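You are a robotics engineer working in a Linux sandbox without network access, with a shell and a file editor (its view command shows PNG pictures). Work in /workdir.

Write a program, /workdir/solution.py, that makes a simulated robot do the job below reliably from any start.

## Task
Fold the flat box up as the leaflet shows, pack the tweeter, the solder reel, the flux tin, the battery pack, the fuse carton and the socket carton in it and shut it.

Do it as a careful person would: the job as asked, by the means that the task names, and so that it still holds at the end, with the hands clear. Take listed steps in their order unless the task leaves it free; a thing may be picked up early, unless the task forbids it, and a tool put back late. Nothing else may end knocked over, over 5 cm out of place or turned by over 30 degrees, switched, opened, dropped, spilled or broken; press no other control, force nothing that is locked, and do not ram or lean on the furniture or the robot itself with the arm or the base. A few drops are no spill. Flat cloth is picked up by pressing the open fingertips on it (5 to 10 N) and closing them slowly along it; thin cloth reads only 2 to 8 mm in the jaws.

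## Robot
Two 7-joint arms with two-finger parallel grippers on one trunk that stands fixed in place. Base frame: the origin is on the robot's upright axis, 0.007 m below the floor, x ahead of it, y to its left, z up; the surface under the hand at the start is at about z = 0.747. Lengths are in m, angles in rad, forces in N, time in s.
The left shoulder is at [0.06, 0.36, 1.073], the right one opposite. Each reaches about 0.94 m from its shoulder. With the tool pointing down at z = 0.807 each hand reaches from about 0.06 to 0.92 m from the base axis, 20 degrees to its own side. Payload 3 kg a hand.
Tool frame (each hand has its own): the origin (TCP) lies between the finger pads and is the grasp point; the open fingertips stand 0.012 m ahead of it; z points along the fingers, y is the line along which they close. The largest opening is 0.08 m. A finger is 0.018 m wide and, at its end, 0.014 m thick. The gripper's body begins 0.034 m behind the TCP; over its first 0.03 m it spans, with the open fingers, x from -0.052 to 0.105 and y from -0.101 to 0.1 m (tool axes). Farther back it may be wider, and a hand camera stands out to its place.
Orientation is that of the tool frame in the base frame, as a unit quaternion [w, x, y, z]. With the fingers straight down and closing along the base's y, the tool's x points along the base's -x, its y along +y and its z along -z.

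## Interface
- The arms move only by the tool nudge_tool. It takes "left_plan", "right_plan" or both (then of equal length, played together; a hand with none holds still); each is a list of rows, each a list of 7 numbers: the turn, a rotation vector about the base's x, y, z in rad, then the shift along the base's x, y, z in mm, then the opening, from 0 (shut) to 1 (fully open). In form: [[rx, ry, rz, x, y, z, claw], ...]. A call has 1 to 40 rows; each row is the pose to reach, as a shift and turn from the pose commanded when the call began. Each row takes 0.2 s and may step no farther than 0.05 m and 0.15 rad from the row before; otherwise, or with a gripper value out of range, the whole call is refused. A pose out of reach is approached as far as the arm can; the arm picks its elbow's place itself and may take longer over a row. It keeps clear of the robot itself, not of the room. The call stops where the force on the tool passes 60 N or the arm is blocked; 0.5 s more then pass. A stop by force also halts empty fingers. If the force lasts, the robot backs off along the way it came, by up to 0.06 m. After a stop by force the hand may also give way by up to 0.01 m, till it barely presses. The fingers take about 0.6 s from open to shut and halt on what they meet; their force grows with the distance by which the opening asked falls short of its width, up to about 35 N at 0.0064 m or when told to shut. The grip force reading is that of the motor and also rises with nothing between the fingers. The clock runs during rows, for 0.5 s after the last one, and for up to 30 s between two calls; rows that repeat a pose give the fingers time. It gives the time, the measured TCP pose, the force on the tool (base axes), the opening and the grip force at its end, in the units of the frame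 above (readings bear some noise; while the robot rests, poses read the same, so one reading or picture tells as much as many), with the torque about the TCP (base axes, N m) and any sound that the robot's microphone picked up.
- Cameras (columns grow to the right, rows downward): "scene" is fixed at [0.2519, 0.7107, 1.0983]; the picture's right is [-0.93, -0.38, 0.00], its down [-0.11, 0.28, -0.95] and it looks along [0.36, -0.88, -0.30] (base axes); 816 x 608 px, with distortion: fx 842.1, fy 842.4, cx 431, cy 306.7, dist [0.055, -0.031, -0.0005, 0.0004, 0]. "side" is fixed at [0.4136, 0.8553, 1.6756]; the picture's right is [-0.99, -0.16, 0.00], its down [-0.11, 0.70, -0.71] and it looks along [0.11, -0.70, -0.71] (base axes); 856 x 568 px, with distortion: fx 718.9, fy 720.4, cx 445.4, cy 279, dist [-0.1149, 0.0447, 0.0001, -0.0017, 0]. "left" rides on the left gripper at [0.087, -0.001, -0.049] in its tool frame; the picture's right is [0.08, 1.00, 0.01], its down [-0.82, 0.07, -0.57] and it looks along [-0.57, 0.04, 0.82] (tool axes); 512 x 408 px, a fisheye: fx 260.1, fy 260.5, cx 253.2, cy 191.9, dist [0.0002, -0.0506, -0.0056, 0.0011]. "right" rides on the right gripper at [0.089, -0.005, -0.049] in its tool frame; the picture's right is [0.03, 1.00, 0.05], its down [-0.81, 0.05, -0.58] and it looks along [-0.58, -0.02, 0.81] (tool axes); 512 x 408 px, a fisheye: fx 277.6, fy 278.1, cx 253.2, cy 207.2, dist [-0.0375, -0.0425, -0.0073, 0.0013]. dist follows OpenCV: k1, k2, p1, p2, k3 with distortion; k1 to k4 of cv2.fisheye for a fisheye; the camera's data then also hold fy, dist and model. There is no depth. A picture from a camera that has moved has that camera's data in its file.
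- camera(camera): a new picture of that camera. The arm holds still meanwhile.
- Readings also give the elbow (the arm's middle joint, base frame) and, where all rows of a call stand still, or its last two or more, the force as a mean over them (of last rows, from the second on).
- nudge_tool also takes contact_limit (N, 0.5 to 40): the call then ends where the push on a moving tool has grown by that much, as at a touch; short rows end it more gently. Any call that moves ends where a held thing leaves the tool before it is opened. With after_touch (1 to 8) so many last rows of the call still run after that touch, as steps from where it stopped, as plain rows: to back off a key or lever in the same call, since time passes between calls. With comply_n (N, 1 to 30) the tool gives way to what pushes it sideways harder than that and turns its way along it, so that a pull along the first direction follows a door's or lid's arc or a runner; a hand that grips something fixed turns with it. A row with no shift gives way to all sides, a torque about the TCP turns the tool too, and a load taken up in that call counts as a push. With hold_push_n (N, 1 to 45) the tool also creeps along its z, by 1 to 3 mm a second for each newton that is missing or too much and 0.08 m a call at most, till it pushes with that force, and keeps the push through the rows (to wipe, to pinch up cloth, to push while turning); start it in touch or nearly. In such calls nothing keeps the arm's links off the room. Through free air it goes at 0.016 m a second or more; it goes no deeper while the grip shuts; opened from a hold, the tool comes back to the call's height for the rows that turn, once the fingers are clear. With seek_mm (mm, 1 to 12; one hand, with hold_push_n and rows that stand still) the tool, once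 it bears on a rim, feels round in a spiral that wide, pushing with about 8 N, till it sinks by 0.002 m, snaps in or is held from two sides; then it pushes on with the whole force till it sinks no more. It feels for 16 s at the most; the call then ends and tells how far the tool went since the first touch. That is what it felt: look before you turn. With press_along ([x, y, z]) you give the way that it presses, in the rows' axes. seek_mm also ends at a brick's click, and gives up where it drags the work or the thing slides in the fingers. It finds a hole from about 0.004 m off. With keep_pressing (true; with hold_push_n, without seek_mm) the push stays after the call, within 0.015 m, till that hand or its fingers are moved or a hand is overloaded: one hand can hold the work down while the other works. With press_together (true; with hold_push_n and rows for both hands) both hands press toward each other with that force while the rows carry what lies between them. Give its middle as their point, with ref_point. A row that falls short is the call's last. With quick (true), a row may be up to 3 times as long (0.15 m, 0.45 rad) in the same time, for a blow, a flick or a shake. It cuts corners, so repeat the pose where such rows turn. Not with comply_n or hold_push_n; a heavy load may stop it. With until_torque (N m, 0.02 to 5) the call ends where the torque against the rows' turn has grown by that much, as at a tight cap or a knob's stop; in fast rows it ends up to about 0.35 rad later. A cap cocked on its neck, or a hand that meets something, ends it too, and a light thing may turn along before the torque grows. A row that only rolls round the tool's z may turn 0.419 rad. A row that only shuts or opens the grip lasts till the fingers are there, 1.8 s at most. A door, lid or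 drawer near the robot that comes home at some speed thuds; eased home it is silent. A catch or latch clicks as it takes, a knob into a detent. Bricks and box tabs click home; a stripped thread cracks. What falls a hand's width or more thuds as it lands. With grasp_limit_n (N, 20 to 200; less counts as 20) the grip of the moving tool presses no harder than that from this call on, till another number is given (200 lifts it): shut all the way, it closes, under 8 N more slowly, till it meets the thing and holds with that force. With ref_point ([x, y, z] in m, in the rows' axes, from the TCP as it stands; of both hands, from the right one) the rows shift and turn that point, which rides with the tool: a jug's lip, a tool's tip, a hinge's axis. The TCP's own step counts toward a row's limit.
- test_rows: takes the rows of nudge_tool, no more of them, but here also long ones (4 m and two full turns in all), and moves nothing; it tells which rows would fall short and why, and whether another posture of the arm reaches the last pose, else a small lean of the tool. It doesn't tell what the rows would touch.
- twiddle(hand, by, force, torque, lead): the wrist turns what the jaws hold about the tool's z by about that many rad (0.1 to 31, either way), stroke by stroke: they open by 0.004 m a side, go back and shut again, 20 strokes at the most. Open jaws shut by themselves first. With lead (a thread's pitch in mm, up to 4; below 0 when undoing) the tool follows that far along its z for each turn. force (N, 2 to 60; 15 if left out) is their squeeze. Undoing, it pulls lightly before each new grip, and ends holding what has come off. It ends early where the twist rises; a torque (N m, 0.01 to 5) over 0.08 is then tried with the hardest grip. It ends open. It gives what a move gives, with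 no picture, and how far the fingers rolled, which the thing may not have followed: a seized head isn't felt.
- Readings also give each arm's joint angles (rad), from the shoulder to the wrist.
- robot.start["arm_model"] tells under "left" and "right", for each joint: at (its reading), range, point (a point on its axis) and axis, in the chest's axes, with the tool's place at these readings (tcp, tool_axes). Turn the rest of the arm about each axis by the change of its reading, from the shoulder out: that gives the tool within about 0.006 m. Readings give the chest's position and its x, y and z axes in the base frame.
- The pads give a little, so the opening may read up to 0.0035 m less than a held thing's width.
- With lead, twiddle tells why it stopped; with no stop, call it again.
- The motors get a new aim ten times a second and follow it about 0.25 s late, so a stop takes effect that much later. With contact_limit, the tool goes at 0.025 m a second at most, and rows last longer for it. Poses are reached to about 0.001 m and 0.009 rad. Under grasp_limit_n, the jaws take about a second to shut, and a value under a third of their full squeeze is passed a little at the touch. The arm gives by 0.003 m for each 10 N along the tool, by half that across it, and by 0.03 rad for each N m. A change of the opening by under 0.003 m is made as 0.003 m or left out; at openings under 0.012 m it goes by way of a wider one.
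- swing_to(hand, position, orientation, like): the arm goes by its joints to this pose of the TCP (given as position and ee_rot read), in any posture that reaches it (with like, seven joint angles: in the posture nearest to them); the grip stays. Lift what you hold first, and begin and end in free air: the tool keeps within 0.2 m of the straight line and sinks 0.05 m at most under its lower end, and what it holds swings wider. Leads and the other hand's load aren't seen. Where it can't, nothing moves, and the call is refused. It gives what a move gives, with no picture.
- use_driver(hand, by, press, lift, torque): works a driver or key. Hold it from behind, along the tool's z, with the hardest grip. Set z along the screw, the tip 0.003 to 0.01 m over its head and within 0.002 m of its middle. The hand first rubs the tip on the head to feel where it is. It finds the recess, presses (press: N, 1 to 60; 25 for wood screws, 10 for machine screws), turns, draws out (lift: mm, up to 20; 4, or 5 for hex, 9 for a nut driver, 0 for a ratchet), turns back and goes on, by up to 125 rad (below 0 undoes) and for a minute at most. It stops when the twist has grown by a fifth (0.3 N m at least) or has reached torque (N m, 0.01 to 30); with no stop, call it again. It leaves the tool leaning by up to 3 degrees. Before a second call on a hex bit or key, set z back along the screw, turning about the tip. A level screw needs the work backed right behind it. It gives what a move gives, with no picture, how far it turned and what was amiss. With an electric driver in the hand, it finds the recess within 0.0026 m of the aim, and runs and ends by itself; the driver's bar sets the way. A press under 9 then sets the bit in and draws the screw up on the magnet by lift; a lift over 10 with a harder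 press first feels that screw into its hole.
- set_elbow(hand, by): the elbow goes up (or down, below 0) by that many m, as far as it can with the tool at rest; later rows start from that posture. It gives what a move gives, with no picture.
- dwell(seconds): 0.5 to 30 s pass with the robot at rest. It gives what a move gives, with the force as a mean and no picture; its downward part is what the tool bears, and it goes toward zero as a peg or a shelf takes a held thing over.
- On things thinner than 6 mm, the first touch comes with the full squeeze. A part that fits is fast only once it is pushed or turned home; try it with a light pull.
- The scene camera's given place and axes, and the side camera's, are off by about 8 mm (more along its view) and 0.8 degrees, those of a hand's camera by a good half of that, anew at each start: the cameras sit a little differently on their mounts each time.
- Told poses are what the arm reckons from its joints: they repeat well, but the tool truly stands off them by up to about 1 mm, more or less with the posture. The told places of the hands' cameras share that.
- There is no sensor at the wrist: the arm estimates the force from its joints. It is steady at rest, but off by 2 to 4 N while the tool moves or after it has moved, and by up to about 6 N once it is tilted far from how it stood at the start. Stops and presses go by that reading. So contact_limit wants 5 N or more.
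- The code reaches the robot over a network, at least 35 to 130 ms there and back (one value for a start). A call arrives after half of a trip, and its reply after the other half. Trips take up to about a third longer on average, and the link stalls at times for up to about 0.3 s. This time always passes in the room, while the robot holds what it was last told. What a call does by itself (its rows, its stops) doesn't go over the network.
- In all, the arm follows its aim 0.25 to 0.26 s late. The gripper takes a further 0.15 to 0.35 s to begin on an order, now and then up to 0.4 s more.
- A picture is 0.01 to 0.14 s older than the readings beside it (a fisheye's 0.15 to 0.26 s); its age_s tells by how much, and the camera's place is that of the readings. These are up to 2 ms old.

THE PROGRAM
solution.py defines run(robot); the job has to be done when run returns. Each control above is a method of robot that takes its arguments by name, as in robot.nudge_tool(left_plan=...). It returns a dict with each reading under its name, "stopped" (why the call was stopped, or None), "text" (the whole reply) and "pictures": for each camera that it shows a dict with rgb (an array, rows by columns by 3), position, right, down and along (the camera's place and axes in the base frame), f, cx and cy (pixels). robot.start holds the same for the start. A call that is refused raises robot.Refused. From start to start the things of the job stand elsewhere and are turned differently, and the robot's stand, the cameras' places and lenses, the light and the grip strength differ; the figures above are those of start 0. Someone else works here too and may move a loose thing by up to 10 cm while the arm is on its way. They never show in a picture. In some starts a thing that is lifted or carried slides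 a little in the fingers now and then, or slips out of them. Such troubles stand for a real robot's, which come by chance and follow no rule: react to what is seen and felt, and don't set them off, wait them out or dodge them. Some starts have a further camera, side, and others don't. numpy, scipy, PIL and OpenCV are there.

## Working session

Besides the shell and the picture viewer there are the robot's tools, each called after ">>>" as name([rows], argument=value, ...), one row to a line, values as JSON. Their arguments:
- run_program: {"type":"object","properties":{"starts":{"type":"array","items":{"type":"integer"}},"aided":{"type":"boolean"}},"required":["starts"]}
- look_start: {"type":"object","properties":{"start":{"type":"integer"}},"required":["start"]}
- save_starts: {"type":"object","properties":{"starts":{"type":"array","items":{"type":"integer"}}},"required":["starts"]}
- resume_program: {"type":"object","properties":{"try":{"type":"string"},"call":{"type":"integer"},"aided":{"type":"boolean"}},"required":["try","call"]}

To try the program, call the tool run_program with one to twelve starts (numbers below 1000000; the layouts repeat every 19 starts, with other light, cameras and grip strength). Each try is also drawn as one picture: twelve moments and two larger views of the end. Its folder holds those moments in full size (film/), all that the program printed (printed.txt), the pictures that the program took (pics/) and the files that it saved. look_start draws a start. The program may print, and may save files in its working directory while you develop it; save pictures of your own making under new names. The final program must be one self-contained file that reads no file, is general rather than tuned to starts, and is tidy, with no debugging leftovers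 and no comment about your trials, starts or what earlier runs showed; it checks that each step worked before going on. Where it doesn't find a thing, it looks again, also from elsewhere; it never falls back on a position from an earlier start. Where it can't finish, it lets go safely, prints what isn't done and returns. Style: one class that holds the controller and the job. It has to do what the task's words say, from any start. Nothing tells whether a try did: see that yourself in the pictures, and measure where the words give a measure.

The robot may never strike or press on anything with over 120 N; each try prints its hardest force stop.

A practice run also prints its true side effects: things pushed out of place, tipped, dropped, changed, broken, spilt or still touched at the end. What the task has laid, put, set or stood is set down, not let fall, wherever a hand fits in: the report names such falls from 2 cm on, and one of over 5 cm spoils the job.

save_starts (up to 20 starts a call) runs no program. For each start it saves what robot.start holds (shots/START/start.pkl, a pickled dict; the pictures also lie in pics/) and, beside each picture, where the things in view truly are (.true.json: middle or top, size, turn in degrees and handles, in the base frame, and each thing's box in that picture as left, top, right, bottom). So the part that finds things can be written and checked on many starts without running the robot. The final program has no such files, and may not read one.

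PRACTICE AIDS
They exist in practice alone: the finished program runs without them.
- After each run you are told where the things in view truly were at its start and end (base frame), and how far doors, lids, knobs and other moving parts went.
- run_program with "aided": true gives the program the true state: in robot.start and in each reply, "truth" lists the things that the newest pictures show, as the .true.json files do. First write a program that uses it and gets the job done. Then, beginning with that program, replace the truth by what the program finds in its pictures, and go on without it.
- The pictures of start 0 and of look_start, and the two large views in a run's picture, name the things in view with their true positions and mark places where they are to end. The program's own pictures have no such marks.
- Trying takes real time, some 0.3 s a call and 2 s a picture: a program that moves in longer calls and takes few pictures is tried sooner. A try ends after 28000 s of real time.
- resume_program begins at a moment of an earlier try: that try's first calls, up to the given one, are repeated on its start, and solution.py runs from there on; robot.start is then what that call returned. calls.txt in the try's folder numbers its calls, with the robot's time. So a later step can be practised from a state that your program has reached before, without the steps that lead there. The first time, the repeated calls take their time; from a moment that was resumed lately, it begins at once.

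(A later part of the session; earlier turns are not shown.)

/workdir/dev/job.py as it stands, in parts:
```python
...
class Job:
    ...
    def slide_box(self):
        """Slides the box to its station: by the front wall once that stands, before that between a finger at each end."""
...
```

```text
truly, at the start (base frame, m): flat box middle [0.558, 0.194, 0.75], turned 145.0 degrees; tweeter middle [0.531, -0.247, 0.758], turned -88.0 degrees; flat box inside top [0.557, 0.193, 0.751], turned 145.0 degrees; solder reel middle [0.562, 0.428, 0.758], turned -79.0 degrees; flux tin middle [0.453, -0.296, 0.757], turned -30.0 degrees; battery pack middle [0.378, 0.327, 0.756], turned 62.0 degrees; fuse carton middle [0.639, 0.432, 0.758], turned -68.0 degrees; socket carton middle [0.649, -0.369, 0.758], turned 143.0 degrees; flat box left lid wing middle [0.53, -0.037, 0.75], turned to 0.0 degrees (shut 90.0, open 0.0); flat box right front ear middle [0.521, 0.35, 0.75], turned to -0.0 degrees (shut 90.0, open 0.0); blue jack plug middle [0.513, 0.538, 0.755], turned 147.0 degrees; flat box lid flap middle [0.388, -0.051, 0.75], turned to 0.0 degrees (shut 90.0, open 0.0); flat box inner wall middle [0.646, 0.322, 0.75], turned to 0.0 degrees (shut 90.0, open 0.0); flat box wall top middle [0.632, 0.301, 0.75], turned to -0.0 degrees (shut 90.0, open 0.0); flat box front wall middle [0.617, 0.28, 0.75], turned to -0.0 degrees (shut 90.0, open 0.0); flat box left back ear middle [0.597, 0.041, 0.75], turned to 0.0 degrees (shut 90.0, open 0.0)
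truly, at the end (base frame, m): flat box middle [0.561, 0.031, 0.75], turned -170.0 degrees; tweeter middle [0.57, -0.01, 0.761], turned -91.0 degrees; flat box inside top [0.561, 0.029, 0.751], turned -170.0 degrees; solder reel middle [0.616, 0.001, 0.761], turned -113.0 degrees; flux tin middle [0.519, -0.017, 0.76], turned 7.0 degrees; fuse carton middle [0.502, 0.043, 0.761], turned -171.0 degrees; socket carton middle [0.614, 0.062, 0.761], turned -170.0 degrees; flat box lid middle [0.561, 0.027, 0.794], turned to 90.2 degrees (shut 90.0, open 0.0); flat box wall top middle [0.547, 0.109, 0.795], turned to 87.3 degrees (shut 90.0, open 0.0); flat box lid flap middle [0.549, 0.101, 0.775], turned to 91.4 degrees (shut 90.0, open 0.0); flat box inner wall middle [0.548, 0.105, 0.773], turned to 91.8 degrees (shut 90.0, open 0.0); flat box front wall middle [0.547, 0.112, 0.772], turned to 89.3 degrees (shut 90.0, open 0.0); flat box left lid wing middle [0.652, 0.045, 0.776], turned to 87.5 degrees (shut 90.0, open 0.0); flat box right lid wing middle [0.47, 0.014, 0.776], turned to 87.6 degrees (shut 90.0, open 0.0); flat box left front ear middle [0.614, 0.12, 0.772], turned to 89.6 degrees (shut 90.0, open 0.0); flat box right front ear middle [0.48, 0.097, 0.772], turned to 89.6 degrees (shut 90.0, open 0.0)
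truly, parts that move: flat box left lid wing turns from 90 (shut) to 0 (open) degrees: 0 at the start, 0 to 103 on the way, 87.5 at the end; flat box right front ear turns from 90 (shut) to 0 (open) degrees: -0 at the start, -16.1 to 140.7 on the way, 89.6 at the end; flat box lid flap turns from 90 (shut) to 0 (open) degrees: 0 at the start, 0 to 155.8 on the way, 91.4 at the end; flat box inner wall turns from 90 (shut) to 0 (open) degrees: 0 at the start, 0 to 109 on the way, 91.8 at the end; flat box wall top turns from 90 (shut) to 0 (open) degrees: -0 at the start, -0 to 98.6 on the way, 87.3 at the end; flat box front wall turns from 90 (shut) to 0 (open) degrees: -0 at the start, -0 to 93.3 on the way, 89.3 at the end; flat box left back ear turns from 90 (shut) to 0 (open) degrees: 0 at the start, -14.6 to 158.4 on the way, 90 at the end; flat box right side turns from 90 (shut) to 0 (open) degrees: 0 at the start, 0 to 143.8 on the way, 89.8 at the end
[ 415.5 -493.9  748.5  186. ] [472.4  30.  748.5 186. ]

start 76: the program ran to its end; ended at 2125 s after 1135 calls; force stops 0; side effects: none; picture: runs/132_start76/film.png
truly, at the start (base frame, m): flat box middle [0.524, 0.015, 0.748], turned 165.0 degrees; tweeter middle [0.661, -0.309, 0.758], turned 138.0 degrees; flat box inside top [0.524, 0.013, 0.75], turned 165.0 degrees; solder reel middle [0.635, 0.259, 0.757], turned -100.0 degrees; flux tin middle [0.458, 0.216, 0.756], turned -141.0 degrees; battery pack middle [0.785, 0.122, 0.755], turned -19.0 degrees; fuse carton middle [0.508, -0.397, 0.755], turned 33.0 degrees; socket carton middle [0.581, -0.432, 0.757], turned 171.0 degrees; flat box left lid wing middle [0.577, -0.213, 0.748], turned to 0.0 degrees (shut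 90.0, open 0.0); flat box inner wall middle [0.565, 0.165, 0.748], turned to 0.0 degrees (shut 90.0, open 0.0); flat box lid flap middle [0.447, -0.273, 0.748], turned to 0.0 degrees (shut 90.0, open 0.0); flat box wall top middle [0.558, 0.14, 0.748], turned to -0.0 degrees (shut 90.0, open 0.0); flat box lid middle [0.472, -0.182, 0.748], turned to -0.0 degrees (shut 90.0, open 0.0); flat box front wall middle [0.551, 0.115, 0.748], turned to -0.0 degrees (shut 90.0, open 0.0); flat box left front ear middle [0.667, 0.087, 0.748], turned to -0.0 degrees (shut 90.0, open 0.0); flat box right front ear middle [0.437, 0.149, 0.748], turned to -0.0 degrees (shut 90.0, open 0.0)
truly, at the end (base frame, m): flat box middle [0.561, 0.033, 0.748], turned 179.0 degrees; tweeter middle [0.56, -0.01, 0.761], turned 136.0 degrees; flat box inside top [0.561, 0.031, 0.75], turned 179.0 degrees; solder reel middle [0.609, -0.009, 0.76], turned -131.0 degrees; flux tin middle [0.51, -0.006, 0.759], turned -90.0 degrees; battery pack middle [0.559, 0.056, 0.758], turned -1.0 degrees; fuse carton middle [0.504, 0.058, 0.758], turned -2.0 degrees; socket carton middle [0.618, 0.054, 0.76], turned 178.0 degrees; flat box lid middle [0.561, 0.029, 0.793], turned to 90.0 degrees (shut 90.0, open 0.0); flat box wall top middle [0.563, 0.112, 0.793], turned to 87.6 degrees (shut 90.0, open 0.0); flat box lid flap middle [0.563, 0.103, 0.774], turned to 93.8 degrees (shut 90.0, open 0.0); flat box inner wall middle [0.563, 0.108, 0.771], turned to 91.5 degrees (shut 90.0, open 0.0); flat box front wall middle [0.563, 0.115, 0.771], turned to 89.3 degrees (shut 90.0, open 0.0); flat box left lid wing middle [0.654, 0.029, 0.775], turned to 87.5 degrees (shut 90.0, open 0.0); flat box right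 lid wing middle [0.469, 0.033, 0.775], turned to 87.5 degrees (shut 90.0, open 0.0); flat box left front ear middle [0.631, 0.11, 0.771], turned to 89.6 degrees (shut 90.0, open 0.0)
truly, parts that move: flat box left lid wing turns from 90 (shut) to 0 (open) degrees: 0 at the start, 0 to 109.2 on the way, 87.5 at the end; flat box inner wall turns from 90 (shut) to 0 (open) degrees: 0 at the start, 0 to 109.4 on the way, 91.5 at the end; flat box lid flap turns from 90 (shut) to 0 (open) degrees: 0 at the start, 0 to 159.6 on the way, 93.8 at the end; flat box wall top turns from 90 (shut) to 0 (open) degrees: -0 at the start, -0 to 98.9 on the way, 87.6 at the end; flat box lid turns from 90 (shut) to 0 (open) degrees: -0 at the start, -0.2 to 90 on the way, 90 at the end; flat box front wall turns from 90 (shut) to 0 (open) degrees: -0 at the start, -0 to 94.2 on the way, 89.3 at the end; flat box left front ear turns from 90 (shut) to 0 (open) degrees: -0 at the start, -16.3 to 137.4 on the way, 89.6 at the end; flat box right front ear turns from 90 (shut) to 0 (open) degrees: -0 at the start, -24.5 to 138.8 on the way, 89.6 at the end
[ 357.4 -620.   747.   178. ] [492.1  30.  747.  178. ]
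Carrying the battery pack: stopped in row 6 (left hand): the held thing left the tool; the commanded pose is now the measured one

start 62: the program ran to its end; ended at 3952 s after 2201 calls; force stops 0; side effects: none; picture: runs/132_start62/film.png
truly, at the start (base frame, m): flat box middle [0.532, 0.061, 0.736], turned -176.0 degrees; tweeter middle [0.587, 0.359, 0.745], turned 160.0 degrees; flat box inside top [0.532, 0.059, 0.738], turned -176.0 degrees; solder reel middle [0.679, -0.215, 0.745], turned 140.0 degrees; flux tin middle [0.504, 0.292, 0.744], turned -41.0 degrees; battery pack middle [0.394, -0.275, 0.742], turned -67.0 degrees; fuse carton middle [0.61, 0.291, 0.744], turned -178.0 degrees; socket carton middle [0.552, -0.312, 0.744], turned 127.0 degrees; flat box inner wall middle [0.521, 0.216, 0.736], turned to 0.0 degrees (shut 90.0, open 0.0); flat box wall top middle [0.523, 0.191, 0.736], turned to -0.0 degrees (shut 90.0, open 0.0); flat box front wall middle [0.525, 0.165, 0.736], turned to -0.0 degrees (shut 90.0, open 0.0); flat box left front ear middle [0.643, 0.176, 0.736], turned to -0.0 degrees (shut 90.0, open 0.0); flat box lid middle [0.546, -0.142, 0.736], turned to 0.0 degrees (shut 90.0, open 0.0); flat box lid flap middle [0.553, -0.236, 0.736], turned to 0.0 degrees (shut 90.0, open 0.0); flat box left lid wing middle [0.655, -0.137, 0.736], turned to 0.0 degrees (shut 90.0, open 0.0); flat box back wall middle [0.539, -0.043, 0.736], turned to -0.0 degrees (shut 90.0, open 0.0)
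truly, at the end (base frame, m): flat box middle [0.494, 0.35, 0.736], turned -164.0 degrees; tweeter middle [0.504, 0.305, 0.748], turned -176.0 degrees; flat box inside top [0.494, 0.348, 0.738], turned -164.0 degrees; solder reel middle [0.55, 0.322, 0.748], turned 105.0 degrees; flux tin middle [0.453, 0.291, 0.747], turned 16.0 degrees; battery pack middle [0.486, 0.364, 0.745], turned 14.0 degrees; fuse carton middle [0.431, 0.351, 0.747], turned -165.0 degrees; socket carton middle [0.544, 0.382, 0.747], turned -165.0 degrees; flat box lid flap middle [0.561, 0.114, 0.845], turned to 94.3 degrees (shut 90.0, open 0.0); flat box right lid wing middle [0.449, 0.146, 0.807], turned to 65.5 degrees (shut 90.0, open 0.0); flat box lid middle [0.545, 0.168, 0.792], turned to 6.9 degrees (shut 90.0, open 0.0); flat box left lid wing middle [0.642, 0.2, 0.806], turned to 54.6 degrees (shut 90.0, open 0.0); flat box right back ear middle [0.446, 0.256, 0.759], turned to 91.9 degrees (shut 90.0, open 0.0); flat box back wall middle [0.522, 0.251, 0.745], turned to 23.1 degrees (shut 90.0, open 0.0); flat box left back ear middle [0.584, 0.295, 0.759], turned to 91.8 degrees (shut 90.0, open 0.0); flat box right side middle [0.4, 0.323, 0.759], turned to 89.1 degrees (shut 90.0, open 0.0)
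truly, parts that move: flat box inner wall turns from 90 (shut) to 0 (open) degrees: 0 at the start, 0 to 100 on the way, 91.4 at the end; flat box wall top turns from 90 (shut) to 0 (open) degrees: -0 at the start, -0 to 99.2 on the way, 87.7 at the end; flat box front wall turns from 90 (shut) to 0 (open) degrees: -0 at the start, -0 to 94.2 on the way, 89.3 at the end; flat box left front ear turns from 90 (shut) to 0 (open) degrees: -0 at the start, -5.9 to 138.2 on the way, 89.6 at the end; flat box lid turns from 90 (shut) to 0 (open) degrees: 0 at the start, -0.1 to 25.2 on the way, 6.9 at the end; flat box lid flap turns from 90 (shut) to 0 (open) degrees: 0 at the start, 0 to 159.8 on the way, 94.3 at the end; flat box left lid wing turns from 90 (shut) to 0 (open) degrees: 0 at the start, 0 to 104.3 on the way, 54.6 at the end; flat box back wall turns from 90 (shut) to 0 (open) degrees: -0 at the start, -0.2 to 65 on the way, 23.1 at the end
[ 307.  -520.   734.9  180. ] [419.   30.  734.9 180. ]
Setback in packing the socket carton: the carton was missed
Setback in shutting the lid: the box was not found
Setback in shutting the lid: the box was not found
Setback in shutting the lid: the box was not found
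Setback in shutting the lid: the box was not found
Setback in shutting the lid: the box was not found
Setback in shutting the lid: the box was not found
shutting the lid

start 64: the program ran to its end; ended at 3943 s after 2121 calls; force stops 0; side effects: none; picture: runs/132_start64/film.png
truly, at the start (base frame, m): flat box middle [0.509, 0.093, 0.742], turned 161.0 degrees; tweeter middle [0.615, 0.296, 0.752], turned 128.0 degrees; flat box inside top [0.509, 0.092, 0.744], turned 161.0 degrees; solder reel middle [0.612, -0.34, 0.751], turned 142.0 degrees; flux tin middle [0.407, 0.281, 0.749], turned -135.0 degrees; battery pack middle [0.527, -0.405, 0.749], turned 36.0 degrees; fuse carton middle [0.494, -0.336, 0.75], turned -43.0 degrees; socket carton middle [0.591, 0.402, 0.751], turned -24.0 degrees; flat box wall top middle [0.552, 0.216, 0.742], turned to -0.0 degrees (shut 90.0, open 0.0); flat box front wall middle [0.544, 0.192, 0.742], turned to -0.0 degrees (shut 90.0, open 0.0); flat box inner wall middle [0.56, 0.24, 0.742], turned to 0.0 degrees (shut 90.0, open 0.0); flat box left lid wing middle [0.544, -0.138, 0.742], turned to 0.0 degrees (shut 90.0, open 0.0); flat box left front ear middle [0.657, 0.155, 0.742], turned to -0.0 degrees (shut 90.0, open 0.0); flat box left back ear middle [0.587, -0.044, 0.742], turned to 0.0 degrees (shut 90.0, open 0.0); flat box right front ear middle [0.432, 0.233, 0.742], turned to -0.0 degrees (shut 90.0, open 0.0); flat box lid middle [0.442, -0.099, 0.742], turned to -0.0 degrees (shut 90.0, open 0.0)
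truly, at the end (base frame, m): flat box middle [0.537, 0.031, 0.742], turned -178.0 degrees; tweeter middle [0.538, -0.011, 0.755], turned 145.0 degrees; flat box inside top [0.537, 0.029, 0.744], turned -178.0 degrees; solder reel middle [0.586, -0.004, 0.754], turned 108.0 degrees; flux tin middle [0.487, -0.012, 0.752], turned -91.0 degrees; battery pack middle [0.533, 0.053, 0.752], turned 1.0 degrees; fuse carton middle [0.479, 0.052, 0.753], turned -178.0 degrees; socket carton middle [0.593, 0.055, 0.754], turned -179.0 degrees; flat box lid middle [0.537, 0.027, 0.787], turned to 89.5 degrees (shut 90.0, open 0.0); flat box wall top middle [0.533, 0.11, 0.787], turned to 86.5 degrees (shut 90.0, open 0.0); flat box lid flap middle [0.534, 0.102, 0.769], turned to 94.0 degrees (shut 90.0, open 0.0); flat box inner wall middle [0.534, 0.106, 0.766], turned to 92.5 degrees (shut 90.0, open 0.0); flat box front wall middle [0.533, 0.113, 0.765], turned to 89.3 degrees (shut 90.0, open 0.0); flat box left lid wing middle [0.629, 0.033, 0.77], turned to 87.4 degrees (shut 90.0, open 0.0); flat box right lid wing middle [0.444, 0.026, 0.77], turned to 87.4 degrees (shut 90.0, open 0.0); flat box left front ear middle [0.602, 0.112, 0.765], turned to 89.6 degrees (shut 90.0, open 0.0)
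truly, parts that move: flat box wall top turns from 90 (shut) to 0 (open) degrees: -0 at the start, -0 to 99 on the way, 86.5 at the end; flat box front wall turns from 90 (shut) to 0 (open) degrees: -0 at the start, -0 to 94 on the way, 89.3 at the end; flat box inner wall turns from 90 (shut) to 0 (open) degrees: 0 at the start, 0 to 109 on the way, 92.5 at the end; flat box left lid wing turns from 90 (shut) to 0 (open) degrees: 0 at the start, 0 to 102.4 on the way, 87.4 at the end; flat box left front ear turns from 90 (shut) to 0 (open) degrees: -0 at the start, -16.1 to 139.3 on the way, 89.6 at the end; flat box left back ear turns from 90 (shut) to 0 (open) degrees: 0 at the start, -16.5 to 158 on the way, 91.4 at the end; flat box right front ear turns from 90 (shut) to 0 (open) degrees: -0 at the start, -18.5 to 139.2 on the way, 89.6 at the end; flat box lid turns from 90 (shut) to 0 (open) degrees: -0 at the start, -0 to 89.5 on the way, 89.5 at the end
[ 356.5 -542.3  740.9  181. ] [458.5  30.  740.9 181. ]
Setback in packing the fuse carton: the carton was missed

start 67: the program ran to its end; ended at 2097 s after 1095 calls; force stops 0; side effects: none; picture: runs/132_start67/film.png
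truly, at the start (base frame, m): flat box middle [0.612, -0.056, 0.748], turned 171.0 degrees; tweeter middle [0.634, 0.293, 0.757], turned 157.0 degrees; flat box inside top [0.612, -0.058, 0.749], turned 171.0 degrees; solder reel middle [0.556, 0.183, 0.757], turned -155.0 degrees; flux tin middle [0.719, 0.245, 0.755], turned 31.0 degrees; battery pack middle [0.444, -0.16, 0.755], turned 101.0 degrees; fuse carton middle [0.495, -0.457, 0.755], turned 29.0 degrees; socket carton middle [0.757, -0.432, 0.756], turned -124.0 degrees; flat box lid middle [0.581, -0.257, 0.748], turned to 0.0 degrees (shut 90.0, open 0.0); flat box right lid wing middle [0.472, -0.243, 0.748], turned to 0.0 degrees (shut 90.0, open 0.0); flat box lid flap middle [0.566, -0.35, 0.748], turned to 0.0 degrees (shut 90.0, open 0.0); flat box back wall middle [0.596, -0.159, 0.748], turned to -0.0 degrees (shut 90.0, open 0.0); flat box right back ear middle [0.479, -0.14, 0.748], turned to 0.0 degrees (shut 90.0, open 0.0); flat box left lid wing middle [0.688, -0.276, 0.748], turned to 0.0 degrees (shut 90.0, open 0.0); flat box inner wall middle [0.636, 0.098, 0.748], turned to 0.0 degrees (shut 90.0, open 0.0); flat box left back ear middle [0.714, -0.177, 0.748], turned to 0.0 degrees (shut 90.0, open 0.0)
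truly, at the end (base frame, m): flat box middle [0.555, 0.034, 0.748], turned 178.0 degrees; tweeter middle [0.556, -0.009, 0.76], turned 165.0 degrees; flat box inside top [0.555, 0.032, 0.749], turned 178.0 degrees; solder reel middle [0.603, -0.007, 0.76], turned -178.0 degrees; flux tin middle [0.504, -0.004, 0.758], turned 52.0 degrees; fuse carton middle [0.498, 0.058, 0.758], turned -2.0 degrees; socket carton middle [0.613, 0.054, 0.759], turned 177.0 degrees; flat box lid middle [0.555, 0.03, 0.792], turned to 90.2 degrees (shut 90.0, open 0.0); flat box wall top middle [0.558, 0.113, 0.793], turned to 86.6 degrees (shut 90.0, open 0.0); flat box lid flap middle [0.558, 0.104, 0.773], turned to 94.1 degrees (shut 90.0, open 0.0); flat box inner wall middle [0.558, 0.109, 0.771], turned to 92.5 degrees (shut 90.0, open 0.0); flat box front wall middle [0.558, 0.116, 0.771], turned to 89.3 degrees (shut 90.0, open 0.0); flat box right lid wing middle [0.463, 0.036, 0.775], turned to 87.5 degrees (shut 90.0, open 0.0); flat box left lid wing middle [0.648, 0.029, 0.775], turned to 87.5 degrees (shut 90.0, open 0.0); flat box right front ear middle [0.49, 0.115, 0.771], turned to 89.6 degrees (shut 90.0, open 0.0); flat box left front ear middle [0.627, 0.11, 0.771], turned to 89.6 degrees (shut 90.0, open 0.0)
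truly, parts that move: flat box lid turns from 90 (shut) to 0 (open) degrees: 0 at the start, 0 to 90.2 on the way, 90.2 at the end; flat box right lid wing turns from 90 (shut) to 0 (open) degrees: 0 at the start, 0 to 114.1 on the way, 87.5 at the end; flat box lid flap turns from 90 (shut) to 0 (open) degrees: 0 at the start, 0 to 159.8 on the way, 94.1 at the end; flat box back wall turns from 90 (shut) to 0 (open) degrees: -0 at the start, -0.1 to 90.6 on the way, 90.5 at the end; flat box right back ear turns from 90 (shut) to 0 (open) degrees: 0 at the start, -16.1 to 157 on the way, 90.9 at the end; flat box left lid wing turns from 90 (shut) to 0 (open) degrees: 0 at the start, 0 to 106.7 on the way, 87.5 at the end; flat box inner wall turns from 90 (shut) to 0 (open) degrees: 0 at the start, -0.1 to 109.1 on the way, 92.5 at the end; flat box left back ear turns from 90 (shut) to 0 (open) degrees: 0 at the start, -15.8 to 156.8 on the way, 90.7 at the end
[ 380.5 -614.2  746.4  176. ] [525.5  30.  746.4 176. ]
Setback in packing the solder reel: the solder reel was missed

start 71: the program ran to its end; ended at 2320 s after 1253 calls; force stops 0; side effects: none; picture: runs/132_start71/film.png
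truly, at the start (base frame, m): flat box middle [0.672, -0.007, 0.744], turned -180.0 degrees; tweeter middle [0.489, 0.066, 0.753], turned 110.0 degrees; flat box inside top [0.672, -0.008, 0.745], turned -180.0 degrees; solder reel middle [0.523, -0.246, 0.751], turned -41.0 degrees; flux tin middle [0.526, -0.443, 0.751], turned 130.0 degrees; battery pack middle [0.677, 0.278, 0.75], turned 32.0 degrees; fuse carton middle [0.585, 0.302, 0.751], turned -143.0 degrees; socket carton middle [0.793, -0.33, 0.752], turned -46.0 degrees; flat box right front ear middle [0.553, 0.099, 0.744], turned to -0.0 degrees (shut 90.0, open 0.0); flat box right lid wing middle [0.564, -0.213, 0.744], turned to 0.0 degrees (shut 90.0, open 0.0); flat box right back ear middle [0.554, -0.111, 0.744], turned to 0.0 degrees (shut 90.0, open 0.0); flat box inner wall middle [0.672, 0.149, 0.744], turned to 0.0 degrees (shut 90.0, open 0.0); flat box wall top middle [0.672, 0.123, 0.744], turned to -0.0 degrees (shut 90.0, open 0.0); flat box front wall middle [0.672, 0.098, 0.744], turned to -0.0 degrees (shut 90.0, open 0.0); flat box right side middle [0.553, -0.007, 0.744], turned to 0.0 degrees (shut 90.0, open 0.0); flat box lid middle [0.673, -0.21, 0.744], turned to 0.0 degrees (shut 90.0, open 0.0)
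truly, at the end (base frame, m): flat box middle [0.563, 0.035, 0.744], turned -176.0 degrees; tweeter middle [0.568, -0.008, 0.756], turned 150.0 degrees; flat box inside top [0.564, 0.033, 0.745], turned -176.0 degrees; solder reel middle [0.614, -0.004, 0.754], turned -79.0 degrees; flux tin middle [0.518, -0.01, 0.754], turned -176.0 degrees; battery pack middle [0.558, 0.056, 0.753], turned 3.0 degrees; fuse carton middle [0.503, 0.052, 0.754], turned -175.0 degrees; socket carton middle [0.619, 0.06, 0.755], turned 3.0 degrees; flat box lid middle [0.564, 0.029, 0.788], turned to 91.8 degrees (shut 90.0, open 0.0); flat box wall top middle [0.558, 0.113, 0.789], turned to 86.4 degrees (shut 90.0, open 0.0); flat box lid flap middle [0.558, 0.103, 0.769], turned to 93.4 degrees (shut 90.0, open 0.0); flat box inner wall middle [0.558, 0.109, 0.767], turned to 92.7 degrees (shut 90.0, open 0.0); flat box front wall middle [0.557, 0.116, 0.766], turned to 89.3 degrees (shut 90.0, open 0.0); flat box right lid wing middle [0.471, 0.024, 0.771], turned to 87.4 degrees (shut 90.0, open 0.0); flat box left lid wing middle [0.656, 0.038, 0.771], turned to 87.4 degrees (shut 90.0, open 0.0); flat box right front ear middle [0.489, 0.108, 0.767], turned to 89.6 degrees (shut 90.0, open 0.0)
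truly, parts that move: flat box right front ear turns from 90 (shut) to 0 (open) degrees: -0 at the start, -11.6 to 139.2 on the way, 89.6 at the end; flat box right lid wing turns from 90 (shut) to 0 (open) degrees: 0 at the start, 0 to 112.2 on the way, 87.4 at the end; flat box right back ear turns from 90 (shut) to 0 (open) degrees: 0 at the start, -11.8 to 158.3 on the way, 91.5 at the end; flat box inner wall turns from 90 (shut) to 0 (open) degrees: 0 at the start, 0 to 108.5 on the way, 92.7 at the end; flat box wall top turns from 90 (shut) to 0 (open) degrees: -0 at the start, -0 to 98.7 on the way, 86.4 at the end; flat box front wall turns from 90 (shut) to 0 (open) degrees: -0 at the start, -0 to 93.6 on the way, 89.3 at the end; flat box right side turns from 90 (shut) to 0 (open) degrees: 0 at the start, 0 to 141.9 on the way, 89.1 at the end; flat box lid turns from 90 (shut) to 0 (open) degrees: 0 at the start, -0.1 to 91.8 on the way, 91.8 at the end
[ 466.4 -593.8  742.1  183. ] [521.7  30.  742.1 183. ]

start 72: the program ran to its end; ended at 2337 s after 1240 calls; force stops 0; side effects: none; picture: runs/132_start72/film.png
truly, at the start (base frame, m): flat box middle [0.625, -0.066, 0.749], turned -172.0 degrees; tweeter middle [0.507, 0.227, 0.757], turned -139.0 degrees; flat box inside top [0.626, -0.068, 0.75], turned -172.0 degrees; solder reel middle [0.694, -0.443, 0.758], turned 102.0 degrees; flux tin middle [0.763, 0.136, 0.756], turned -8.0 degrees; battery pack middle [0.554, -0.494, 0.756], turned 16.0 degrees; fuse carton middle [0.66, 0.265, 0.756], turned 53.0 degrees; socket carton middle [0.5, -0.303, 0.757], turned 67.0 degrees; flat box inner wall middle [0.604, 0.088, 0.749], turned to 0.0 degrees (shut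 90.0, open 0.0); flat box wall top middle [0.607, 0.063, 0.749], turned to -0.0 degrees (shut 90.0, open 0.0); flat box right front ear middle [0.493, 0.023, 0.749], turned to -0.0 degrees (shut 90.0, open 0.0); flat box front wall middle [0.611, 0.037, 0.749], turned to -0.0 degrees (shut 90.0, open 0.0); flat box right lid wing middle [0.546, -0.285, 0.749], turned to 0.0 degrees (shut 90.0, open 0.0); flat box right back ear middle [0.522, -0.185, 0.749], turned to 0.0 degrees (shut 90.0, open 0.0); yellow jack plug middle [0.473, 0.412, 0.754], turned 163.0 degrees; flat box left front ear middle [0.728, 0.056, 0.749], turned to -0.0 degrees (shut 90.0, open 0.0)
truly, at the end (base frame, m): flat box middle [0.559, 0.031, 0.749], turned -179.0 degrees; tweeter middle [0.561, -0.01, 0.76], turned -116.0 degrees; flat box inside top [0.559, 0.03, 0.75], turned -179.0 degrees; solder reel middle [0.608, -0.004, 0.761], turned 78.0 degrees; flux tin middle [0.51, -0.01, 0.759], turned 44.0 degrees; battery pack middle [0.556, 0.054, 0.759], turned 0.0 degrees; fuse carton middle [0.5, 0.054, 0.759], turned 1.0 degrees; socket carton middle [0.615, 0.055, 0.76], turned 1.0 degrees; flat box lid middle [0.559, 0.027, 0.793], turned to 89.8 degrees (shut 90.0, open 0.0); flat box wall top middle [0.557, 0.11, 0.794], turned to 86.9 degrees (shut 90.0, open 0.0); flat box lid flap middle [0.557, 0.101, 0.775], turned to 95.6 degrees (shut 90.0, open 0.0); flat box inner wall middle [0.557, 0.106, 0.772], turned to 92.2 degrees (shut 90.0, open 0.0); flat box front wall middle [0.557, 0.113, 0.771], turned to 89.3 degrees (shut 90.0, open 0.0); flat box right lid wing middle [0.466, 0.028, 0.776], turned to 87.5 degrees (shut 90.0, open 0.0); flat box left lid wing middle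 [0.652, 0.032, 0.776], turned to 87.5 degrees (shut 90.0, open 0.0); flat box right front ear middle [0.489, 0.108, 0.772], turned to 89.6 degrees (shut 90.0, open 0.0)
truly, parts that move: flat box inner wall turns from 90 (shut) to 0 (open) degrees: 0 at the start, -0.1 to 109.9 on the way, 92.2 at the end; flat box wall top turns from 90 (shut) to 0 (open) degrees: -0 at the start, -0.1 to 99 on the way, 86.9 at the end; flat box right front ear turns from 90 (shut) to 0 (open) degrees: -0 at the start, -22.2 to 139.2 on the way, 89.6 at the end; flat box front wall turns from 90 (shut) to 0 (open) degrees: -0 at the start, -0 to 93.9 on the way, 89.3 at the end; flat box right lid wing turns from 90 (shut) to 0 (open) degrees: 0 at the start, 0 to 111.3 on the way, 87.5 at the end; flat box right back ear turns from 90 (shut) to 0 (open) degrees: 0 at the start, -22.6 to 157.9 on the way, 91.2 at the end; flat box left front ear turns from 90 (shut) to 0 (open) degrees: -0 at the start, -17.9 to 138.9 on the way, 89.6 at the end; flat box lid turns from 90 (shut) to 0 (open) degrees: 0 at the start, 0 to 89.8 on the way, 89.8 at the end
[ 462.3 -648.5  747.5  181. ] [538.5  30.  747.5 181. ]
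Setback in moving the solder reel aside: the solder reel was missed

start 73: the program ran to its end; ended at 2097 s after 1140 calls; force stops 0; side effects: none; picture: runs/132_start73/film.png
truly, at the start (base frame, m): flat box middle [0.563, 0.021, 0.742], turned -173.0 degrees; tweeter middle [0.629, -0.316, 0.752], turned 96.0 degrees; flat box inside top [0.563, 0.02, 0.743], turned -173.0 degrees; solder reel middle [0.476, 0.327, 0.75], turned 78.0 degrees; flux tin middle [0.56, -0.401, 0.749], turned 67.0 degrees; battery pack middle [0.645, -0.414, 0.748], turned -15.0 degrees; fuse carton middle [0.582, 0.405, 0.749], turned 172.0 degrees; socket carton middle [0.407, 0.272, 0.75], turned -101.0 degrees; flat box lid flap middle [0.598, -0.275, 0.742], turned to 0.0 degrees (shut 90.0, open 0.0); flat box lid middle [0.587, -0.181, 0.742], turned to 0.0 degrees (shut 90.0, open 0.0); flat box right lid wing middle [0.479, -0.196, 0.742], turned to 0.0 degrees (shut 90.0, open 0.0); flat box left lid wing middle [0.696, -0.171, 0.742], turned to 0.0 degrees (shut 90.0, open 0.0); flat box inner wall middle [0.545, 0.176, 0.742], turned to 0.0 degrees (shut 90.0, open 0.0); flat box wall top middle [0.548, 0.15, 0.742], turned to -0.0 degrees (shut 90.0, open 0.0); flat box front wall middle [0.551, 0.125, 0.742], turned to -0.0 degrees (shut 90.0, open 0.0); flat box left front ear middle [0.669, 0.141, 0.742], turned to -0.0 degrees (shut 90.0, open 0.0)
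truly, at the end (base frame, m): flat box middle [0.551, 0.032, 0.742], turned -172.0 degrees; tweeter middle [0.556, -0.01, 0.755], turned 104.0 degrees; flat box inside top [0.552, 0.03, 0.743], turned -172.0 degrees; solder reel middle [0.604, -0.001, 0.753], turned 50.0 degrees; flux tin middle [0.506, -0.015, 0.752], turned 110.0 degrees; fuse carton middle [0.49, 0.046, 0.752], turned 8.0 degrees; socket carton middle [0.607, 0.063, 0.753], turned 7.0 degrees; flat box lid middle [0.552, 0.028, 0.786], turned to 89.9 degrees (shut 90.0, open 0.0); flat box wall top middle [0.541, 0.11, 0.787], turned to 86.9 degrees (shut 90.0, open 0.0); flat box lid flap middle [0.542, 0.102, 0.767], turned to 94.1 degrees (shut 90.0, open 0.0); flat box inner wall middle [0.542, 0.106, 0.765], turned to 92.2 degrees (shut 90.0, open 0.0); flat box front wall middle [0.541, 0.113, 0.764], turned to 89.3 degrees (shut 90.0, open 0.0); flat box right lid wing middle [0.46, 0.018, 0.769], turned to 87.5 degrees (shut 90.0, open 0.0); flat box left lid wing middle [0.644, 0.043, 0.769], turned to 87.4 degrees (shut 90.0, open 0.0); flat box right front ear middle [0.473, 0.101, 0.765], turned to 89.6 degrees (shut 90.0, open 0.0); flat box left front ear middle [0.609, 0.119, 0.765], turned to 89.6 degrees (shut 90.0, open 0.0)
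truly, parts that move: flat box lid flap turns from 90 (shut) to 0 (open) degrees: 0 at the start, 0 to 160.1 on the way, 94.1 at the end; flat box lid turns from 90 (shut) to 0 (open) degrees: 0 at the start, 0 to 89.9 on the way, 89.9 at the end; flat box right lid wing turns from 90 (shut) to 0 (open) degrees: 0 at the start, 0 to 114.7 on the way, 87.5 at the end; flat box left lid wing turns from 90 (shut) to 0 (open) degrees: 0 at the start, 0 to 106.6 on the way, 87.4 at the end; flat box inner wall turns from 90 (shut) to 0 (open) degrees: 0 at the start, 0 to 109.1 on the way, 92.2 at the end; flat box wall top turns from 90 (shut) to 0 (open) degrees: -0 at the start, -0 to 98.8 on the way, 86.9 at the end; flat box front wall turns from 90 (shut) to 0 (open) degrees: -0 at the start, -0 to 93.6 on the way, 89.3 at the end; flat box left front ear turns from 90 (shut) to 0 (open) degrees: -0 at the start, -19 to 139.1 on the way, 89.6 at the end
[ 374.3 -583.8  740.1  185. ] [480.6  30.  740.1 185. ]

start 74: the program ran to its end; ended at 2954 s after 1607 calls; force stops 0; side effects: none; picture: runs/132_start74/film.png
truly, at the start (base frame, m): flat box middle [0.537, 0.028, 0.733], turned -178.0 degrees; tweeter middle [0.383, -0.386, 0.742], turned 95.0 degrees; flat box inside top [0.537, 0.027, 0.734], turned -178.0 degrees; solder reel middle [0.481, 0.296, 0.741], turned 94.0 degrees; flux tin middle [0.77, 0.231, 0.74], turned 97.0 degrees; battery pack middle [0.618, -0.355, 0.739], turned -166.0 degrees; fuse carton middle [0.397, -0.219, 0.741], turned 92.0 degrees; socket carton middle [0.686, 0.33, 0.742], turned 131.0 degrees; flat box lid flap middle [0.545, -0.269, 0.733], turned to 0.0 degrees (shut 90.0, open 0.0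); flat box inner wall middle [0.533, 0.184, 0.733], turned to 0.0 degrees (shut 90.0, open 0.0); flat box wall top middle [0.534, 0.158, 0.733], turned to -0.0 degrees (shut 90.0, open 0.0); flat box left lid wing middle [0.652, -0.175, 0.733], turned to 0.0 degrees (shut 90.0, open 0.0); flat box lid middle [0.543, -0.175, 0.733], turned to 0.0 degrees (shut 90.0, open 0.0); flat box front wall middle [0.534, 0.133, 0.733], turned to -0.0 degrees (shut 90.0, open 0.0); flat box left front ear middle [0.653, 0.138, 0.733], turned to -0.0 degrees (shut 90.0, open 0.0); blue jack plug middle [0.578, 0.455, 0.738], turned 156.0 degrees
truly, at the end (base frame, m): flat box middle [0.539, 0.031, 0.733], turned 178.0 degrees; tweeter middle [0.537, -0.011, 0.745], turned 93.0 degrees; flat box inside top [0.539, 0.03, 0.734], turned 178.0 degrees; solder reel middle [0.586, -0.009, 0.744], turned 68.0 degrees; flux tin middle [0.486, -0.008, 0.743], turned 180.0 degrees; battery pack middle [0.535, 0.051, 0.742], turned 177.0 degrees; fuse carton middle [0.478, 0.055, 0.744], turned -3.0 degrees; socket carton middle [0.597, 0.05, 0.745], turned -3.0 degrees; flat box lid middle [0.539, 0.027, 0.777], turned to 90.2 degrees (shut 90.0, open 0.0); flat box wall top middle [0.542, 0.11, 0.778], turned to 88.5 degrees (shut 90.0, open 0.0); flat box lid flap middle [0.542, 0.102, 0.757], turned to 94.1 degrees (shut 90.0, open 0.0); flat box inner wall middle [0.542, 0.106, 0.756], turned to 90.6 degrees (shut 90.0, open 0.0); flat box front wall middle [0.542, 0.113, 0.755], turned to 89.3 degrees (shut 90.0, open 0.0); flat box left lid wing middle [0.631, 0.026, 0.759], turned to 87.5 degrees (shut 90.0, open 0.0); flat box right lid wing middle [0.446, 0.033, 0.759],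 turned to 87.5 degrees (shut 90.0, open 0.0); flat box left front ear middle [0.61, 0.107, 0.756], turned to 89.6 degrees (shut 90.0, open 0.0)
truly, parts that move: flat box lid flap turns from 90 (shut) to 0 (open) degrees: 0 at the start, 0 to 160 on the way, 94.1 at the end; flat box inner wall turns from 90 (shut) to 0 (open) degrees: 0 at the start, 0 to 106.1 on the way, 90.6 at the end; flat box wall top turns from 90 (shut) to 0 (open) degrees: -0 at the start, -0 to 98.7 on the way, 88.5 at the end; flat box left lid wing turns from 90 (shut) to 0 (open) degrees: 0 at the start, 0 to 105.9 on the way, 87.5 at the end; flat box lid turns from 90 (shut) to 0 (open) degrees: 0 at the start, 0 to 90.2 on the way, 90.2 at the end; flat box front wall turns from 90 (shut) to 0 (open) degrees: -0 at the start, -0.1 to 93.8 on the way, 89.3 at the end; flat box left front ear turns from 90 (shut) to 0 (open) degrees: -0 at the start, -15.8 to 139.2 on the way, 89.6 at the end; flat box right lid wing turns from 90 (shut) to 0 (open) degrees: 0 at the start, 0 to 113.1 on the way, 87.5 at the end
[ 306.3 -585.   731.3  176. ] [461.3  30.  731.3 176. ]
Setback in folding the near side: out of reach
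```

```bash
cd /workdir/dev; cp job.py job_ctx15.py
n=$(grep '#16' ../runs/132_start62/rep.txt | cut -d' ' -f1); ./F 132_start62 $((n-12)) $((n+50)) | grep -v hover | cut -c1-125 | head -30; grep -A1 "left the tool" ../runs/132_start63/rep.txt | cut -c1-70 | tail -5
```

```text
2109 grip_front_wall:715 l[0 -78 22] f[2 0 1] g10 b[1 1 1]
2110 slide_box:620 l[-89 -67 22] f[3 0 1] g10 b[-91 11 1] y3
2111 rise:269 l[0 -78 110] f[2 0 0] g20 r[59 227 240] f[0 -3 -2] b[1 1 1] to=88
2129 grip_front_wall:715 l[0 -77 23] f[2 0 1] g10 b[2 1 1] in=92
2138 tuck_wings:916 l[0 -77 23] f[3 2 9] g10 b[2 1 1]
2139 tuck_wings:917 l[-1 -78 23] f[2 1 10] g10 r[-100 227 120] f[1 0 -4] b[1 0 1]
2140 tuck_wings:917 l[-1 -78 23] f[2 1 10] g10 r[-100 30 172] f[-1 1 -1] b[1 1 1] li=25 ba=91
2141 tuck_wings:919 l[-1 -78 23] f[2 1 10] g10 b[1 1 1]
2142 tuck_wings:920 l[-1 -77 23] f[2 0 10] g10 r[-100 164 164] f[1 -2 -1] b[1 1 1] li=13 ba=57
2143 tuck_wings:920 l[-1 -77 23] f[2 0 10] g10 r[-100 234 113] f[0 -1 0] b[1 1 1]
2144 tuck_wings:921 l[-1 -77 22] f[2 1 10] g10 r[-86 105 163] f[0 1 -3] b[1 1 1] li=14 ba=72
2145 tuck_wings:923 l[0 -149 111] f[2 0 -1] b[4 -13 1] y2 ba=67
2147 tuck_wings:925 l[177 62 140] f[2 -1 -1] r[-86 89 164] f[-1 1 -1] b[8 -35 1] y5 ba=65
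2148 tuck_wings:929 l[137 62 140] f[11 -2 0] g79 r[-52 91 164] f[-11 2 -5] b[20 -49 1] y5 w-=73 ba=60 w+=120
2149 tuck_wings:930 l[136 -31 109] f[1 1 0] r[-47 4 134] f[0 1 -3] b[31 -204 1] y17 li=10 w-=55 ba=43 w+=66
2150 tuck_wings:932 l[136 -36 105] f[1 1 -1] r[-48 0 130] f[0 0 -2] b[31 -209 1] y17
2151 tuck_wings:932 l[136 -40 100] f[1 1 0] r[-48 -4 126] f[2 0 -1] b[31 -215 1] y17
2152 tuck_wings:932 l[136 -43 97] f[1 1 1] r[-47 -8 121] f[2 1 -3] b[31 -221 1] y17
2153 tuck_wings:932 l[136 -47 92] f[1 1 0] r[-48 -11 117] f[1 -1 -1] b[31 -229 1] y17 ba=40
2154 tuck_wings:932 l[136 -50 87] f[1 0 1] r[-47 -13 112] f[1 -2 -1] b[32 -239 1] y17 ba=38
2155 tuck_wings:932 l[136 -53 83] f[2 0 0] r[-48 -16 108] f[-1 -1 -2] b[31 -247 1] y17 fl=96 ba=36
2156 tuck_wings:932 l[136 -55 78] f[2 -1 2] r[-47 -18 103] f[-2 -2 -2] b[32 -254 1] y17 ba=34
2157 tuck_wings:932 l[136 -58 73] f[2 -2 1] r[-47 -21 97] f[0 -1 -2] b[32 -263 1] y17 li=9 fl=98 ba=32
2158 tuck_wings:932 l[136 -61 67] f[2 0 -1] r[-47 -22 92] f[1 0 -1] b[32 -271 1] y16 ba=30
2159 part_hands:275 l[181 -61 68] f[1 0 -1] r[-64 -23 92] f[2 -2 -4] b[31 -271 1] y17 fl=95
2160 tuck_wings:937 r[-65 -29 71] f[0 0 -1] b[40 -293 1] y18 fl=97 ba=24
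2161 tuck_wings:938 b[40 -293 1] y18
2162 tuck_wings:939 r[-65 45 78] f[1 -3 -1] b[40 -293 1] y18 fl=94 ba=29
2163 tuck_wings:940 l[140 -130 90] f[2 0 1] b[36 -297 1] y19
2164 tuck_flap:953 r[-64 42 72] f[1 -2 0] b[36 -297 1] y19
  ! 365 carry ['stopped in row 6 (left hand): the held thing left the 
405 687s #5 0.00 b[-1. 1. 1.] y-0 fe+=80/82
--
  ! 749 carry ['stopped in row 11 (right hand): the held thing left th
1463 2183s #15 0.00 b[ 37. 105. 1.] y56 
```

```bash
cd /workdir/dev; cat ex2.py | cut -c1-220 | head -40; sed -n 1,30p ex.py | cut -c1-200
```

```text
exec(open('ex.py').read().split("W={")[0])
for run,n,st in (('116_start32',1242,'113_start32/1190'),('114_start25',906,'113_start25/852')):
    D=pickle.load(open(f'/workdir/runs/{st}.pkl','rb')); box=D['box']; F,B=D['fore'],D['aft']; print(st,box,F)
    J={e[0]:e[2] for e in map(eval,open(f'/workdir/runs/{run}/joints.txt'))}
    if n==906: print(kin.clear(*map(A,J[897]),True),kin.clear(*map(A,J[907]),True))
    for aft in (astride_far_wing(102,90,64),astride_far_wing(102,91,58),on_top(64,122),on_top(57)):
      for lean in (-28,-32):
        out=[]
        for x in (-40,0,40,70):
            Q=dict(zip(HANDS,map(A,J[n])))
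            for h,p in ((B,aft),(F,pushing(-80,39,lean,x))):
                p=pose_to_base(box,p); Q[h],e=kin.ARM[h].line(Q[h],tcp_of(p)/1000,p[1]); Q[h]=tuck(D,h,Q[h])
            c,ij=kin.clear(*Q.values(),True); out.append('x%d: %d (%d %d) q4 %.2f'%(x,1000*c,*ij,Q[F][3]))
        print(lean,*out)
from wrap import *; import kin,glob
A=np.array
def tuck(D,h,q):
    def misfit(a):
        *p,e=arm_points(D['arms'][h],a); return np.r_[(p-held).ravel(),(a-plain)[:5:2],(e[1]-ELBOW_Y[h])/100,min(-to_frame(D['bench'],e)[1]-200,0)/30]
    held,plain=arm_points(D['arms'][h],q)[:3],A([.2,.4,.1,2.2,0,.6,q[6]]); return least_squares(misfit,plain,ftol=1e-3).x
W={'old':[(A([165,-125,70]),facing(-90,-5,-8),80),pushing(-150,60,-28),pushing(-130,39,-28),pushing(-80,39,-28),pushing(-125,60,-35)],
   'a':[(A([165,-125,70]),facing(-90,-5,-8),80),pushing(-150,60,-32),pushing(-130,39,-32),pushing(-80,39,-32),pushing(-125,60,-35)]}
for run,n,st in (('116_start32',1223,'113_start32/1190'),):
  for dx,dy in ((0,0),(-50,0),(0,-50),(0,60)):
    D=pickle.load(open(f'/workdir/runs/{st}.pkl','rb')); box=D['box']+[dx,dy,0,0]; F,B=D['fore'],D['aft']; print(st,box,F)
    J={e[0]:e[2] for e in map(eval,open(f'/workdir/runs/{run}/joints.txt'))}
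    for k,ws in W.items():
        Q=dict(zip(HANDS,map(A,J[n]))); out=[]; m=0; ey=[]
        def to(h,p):
            global m
            p=pose_to_base(box,p); Q[h],e=kin.ARM[h].line(Q[h],tcp_of(p)/1000,p[1]); m=max(m,Q[h][3]); el=arm_points(D['arms'][F],Q[F])[3]; ey.append(el[1]); t=''
            if -to_frame(D['bench'],el)[1]<150: Q[F]=tuck(D,F,Q[F]); t='t'
            return '%d'%(1000*kin.clear(*Q.values()))+('!' if e>1e-3 else '')+t
        to(B,astride_far_wing(102,90,64)); p=at_near_wing(130,90,64)
        for w in ws:
            out+=[to(F,blend(p,w,s)) for s in np.linspace(0,1,7)[1:]]+['|']
            p=w
        print(' ',k,*out,to(B,on_top(79,122)),'q4 %.2f'%m,'ey %d..%d'%(min(ey),max(ey)))
```

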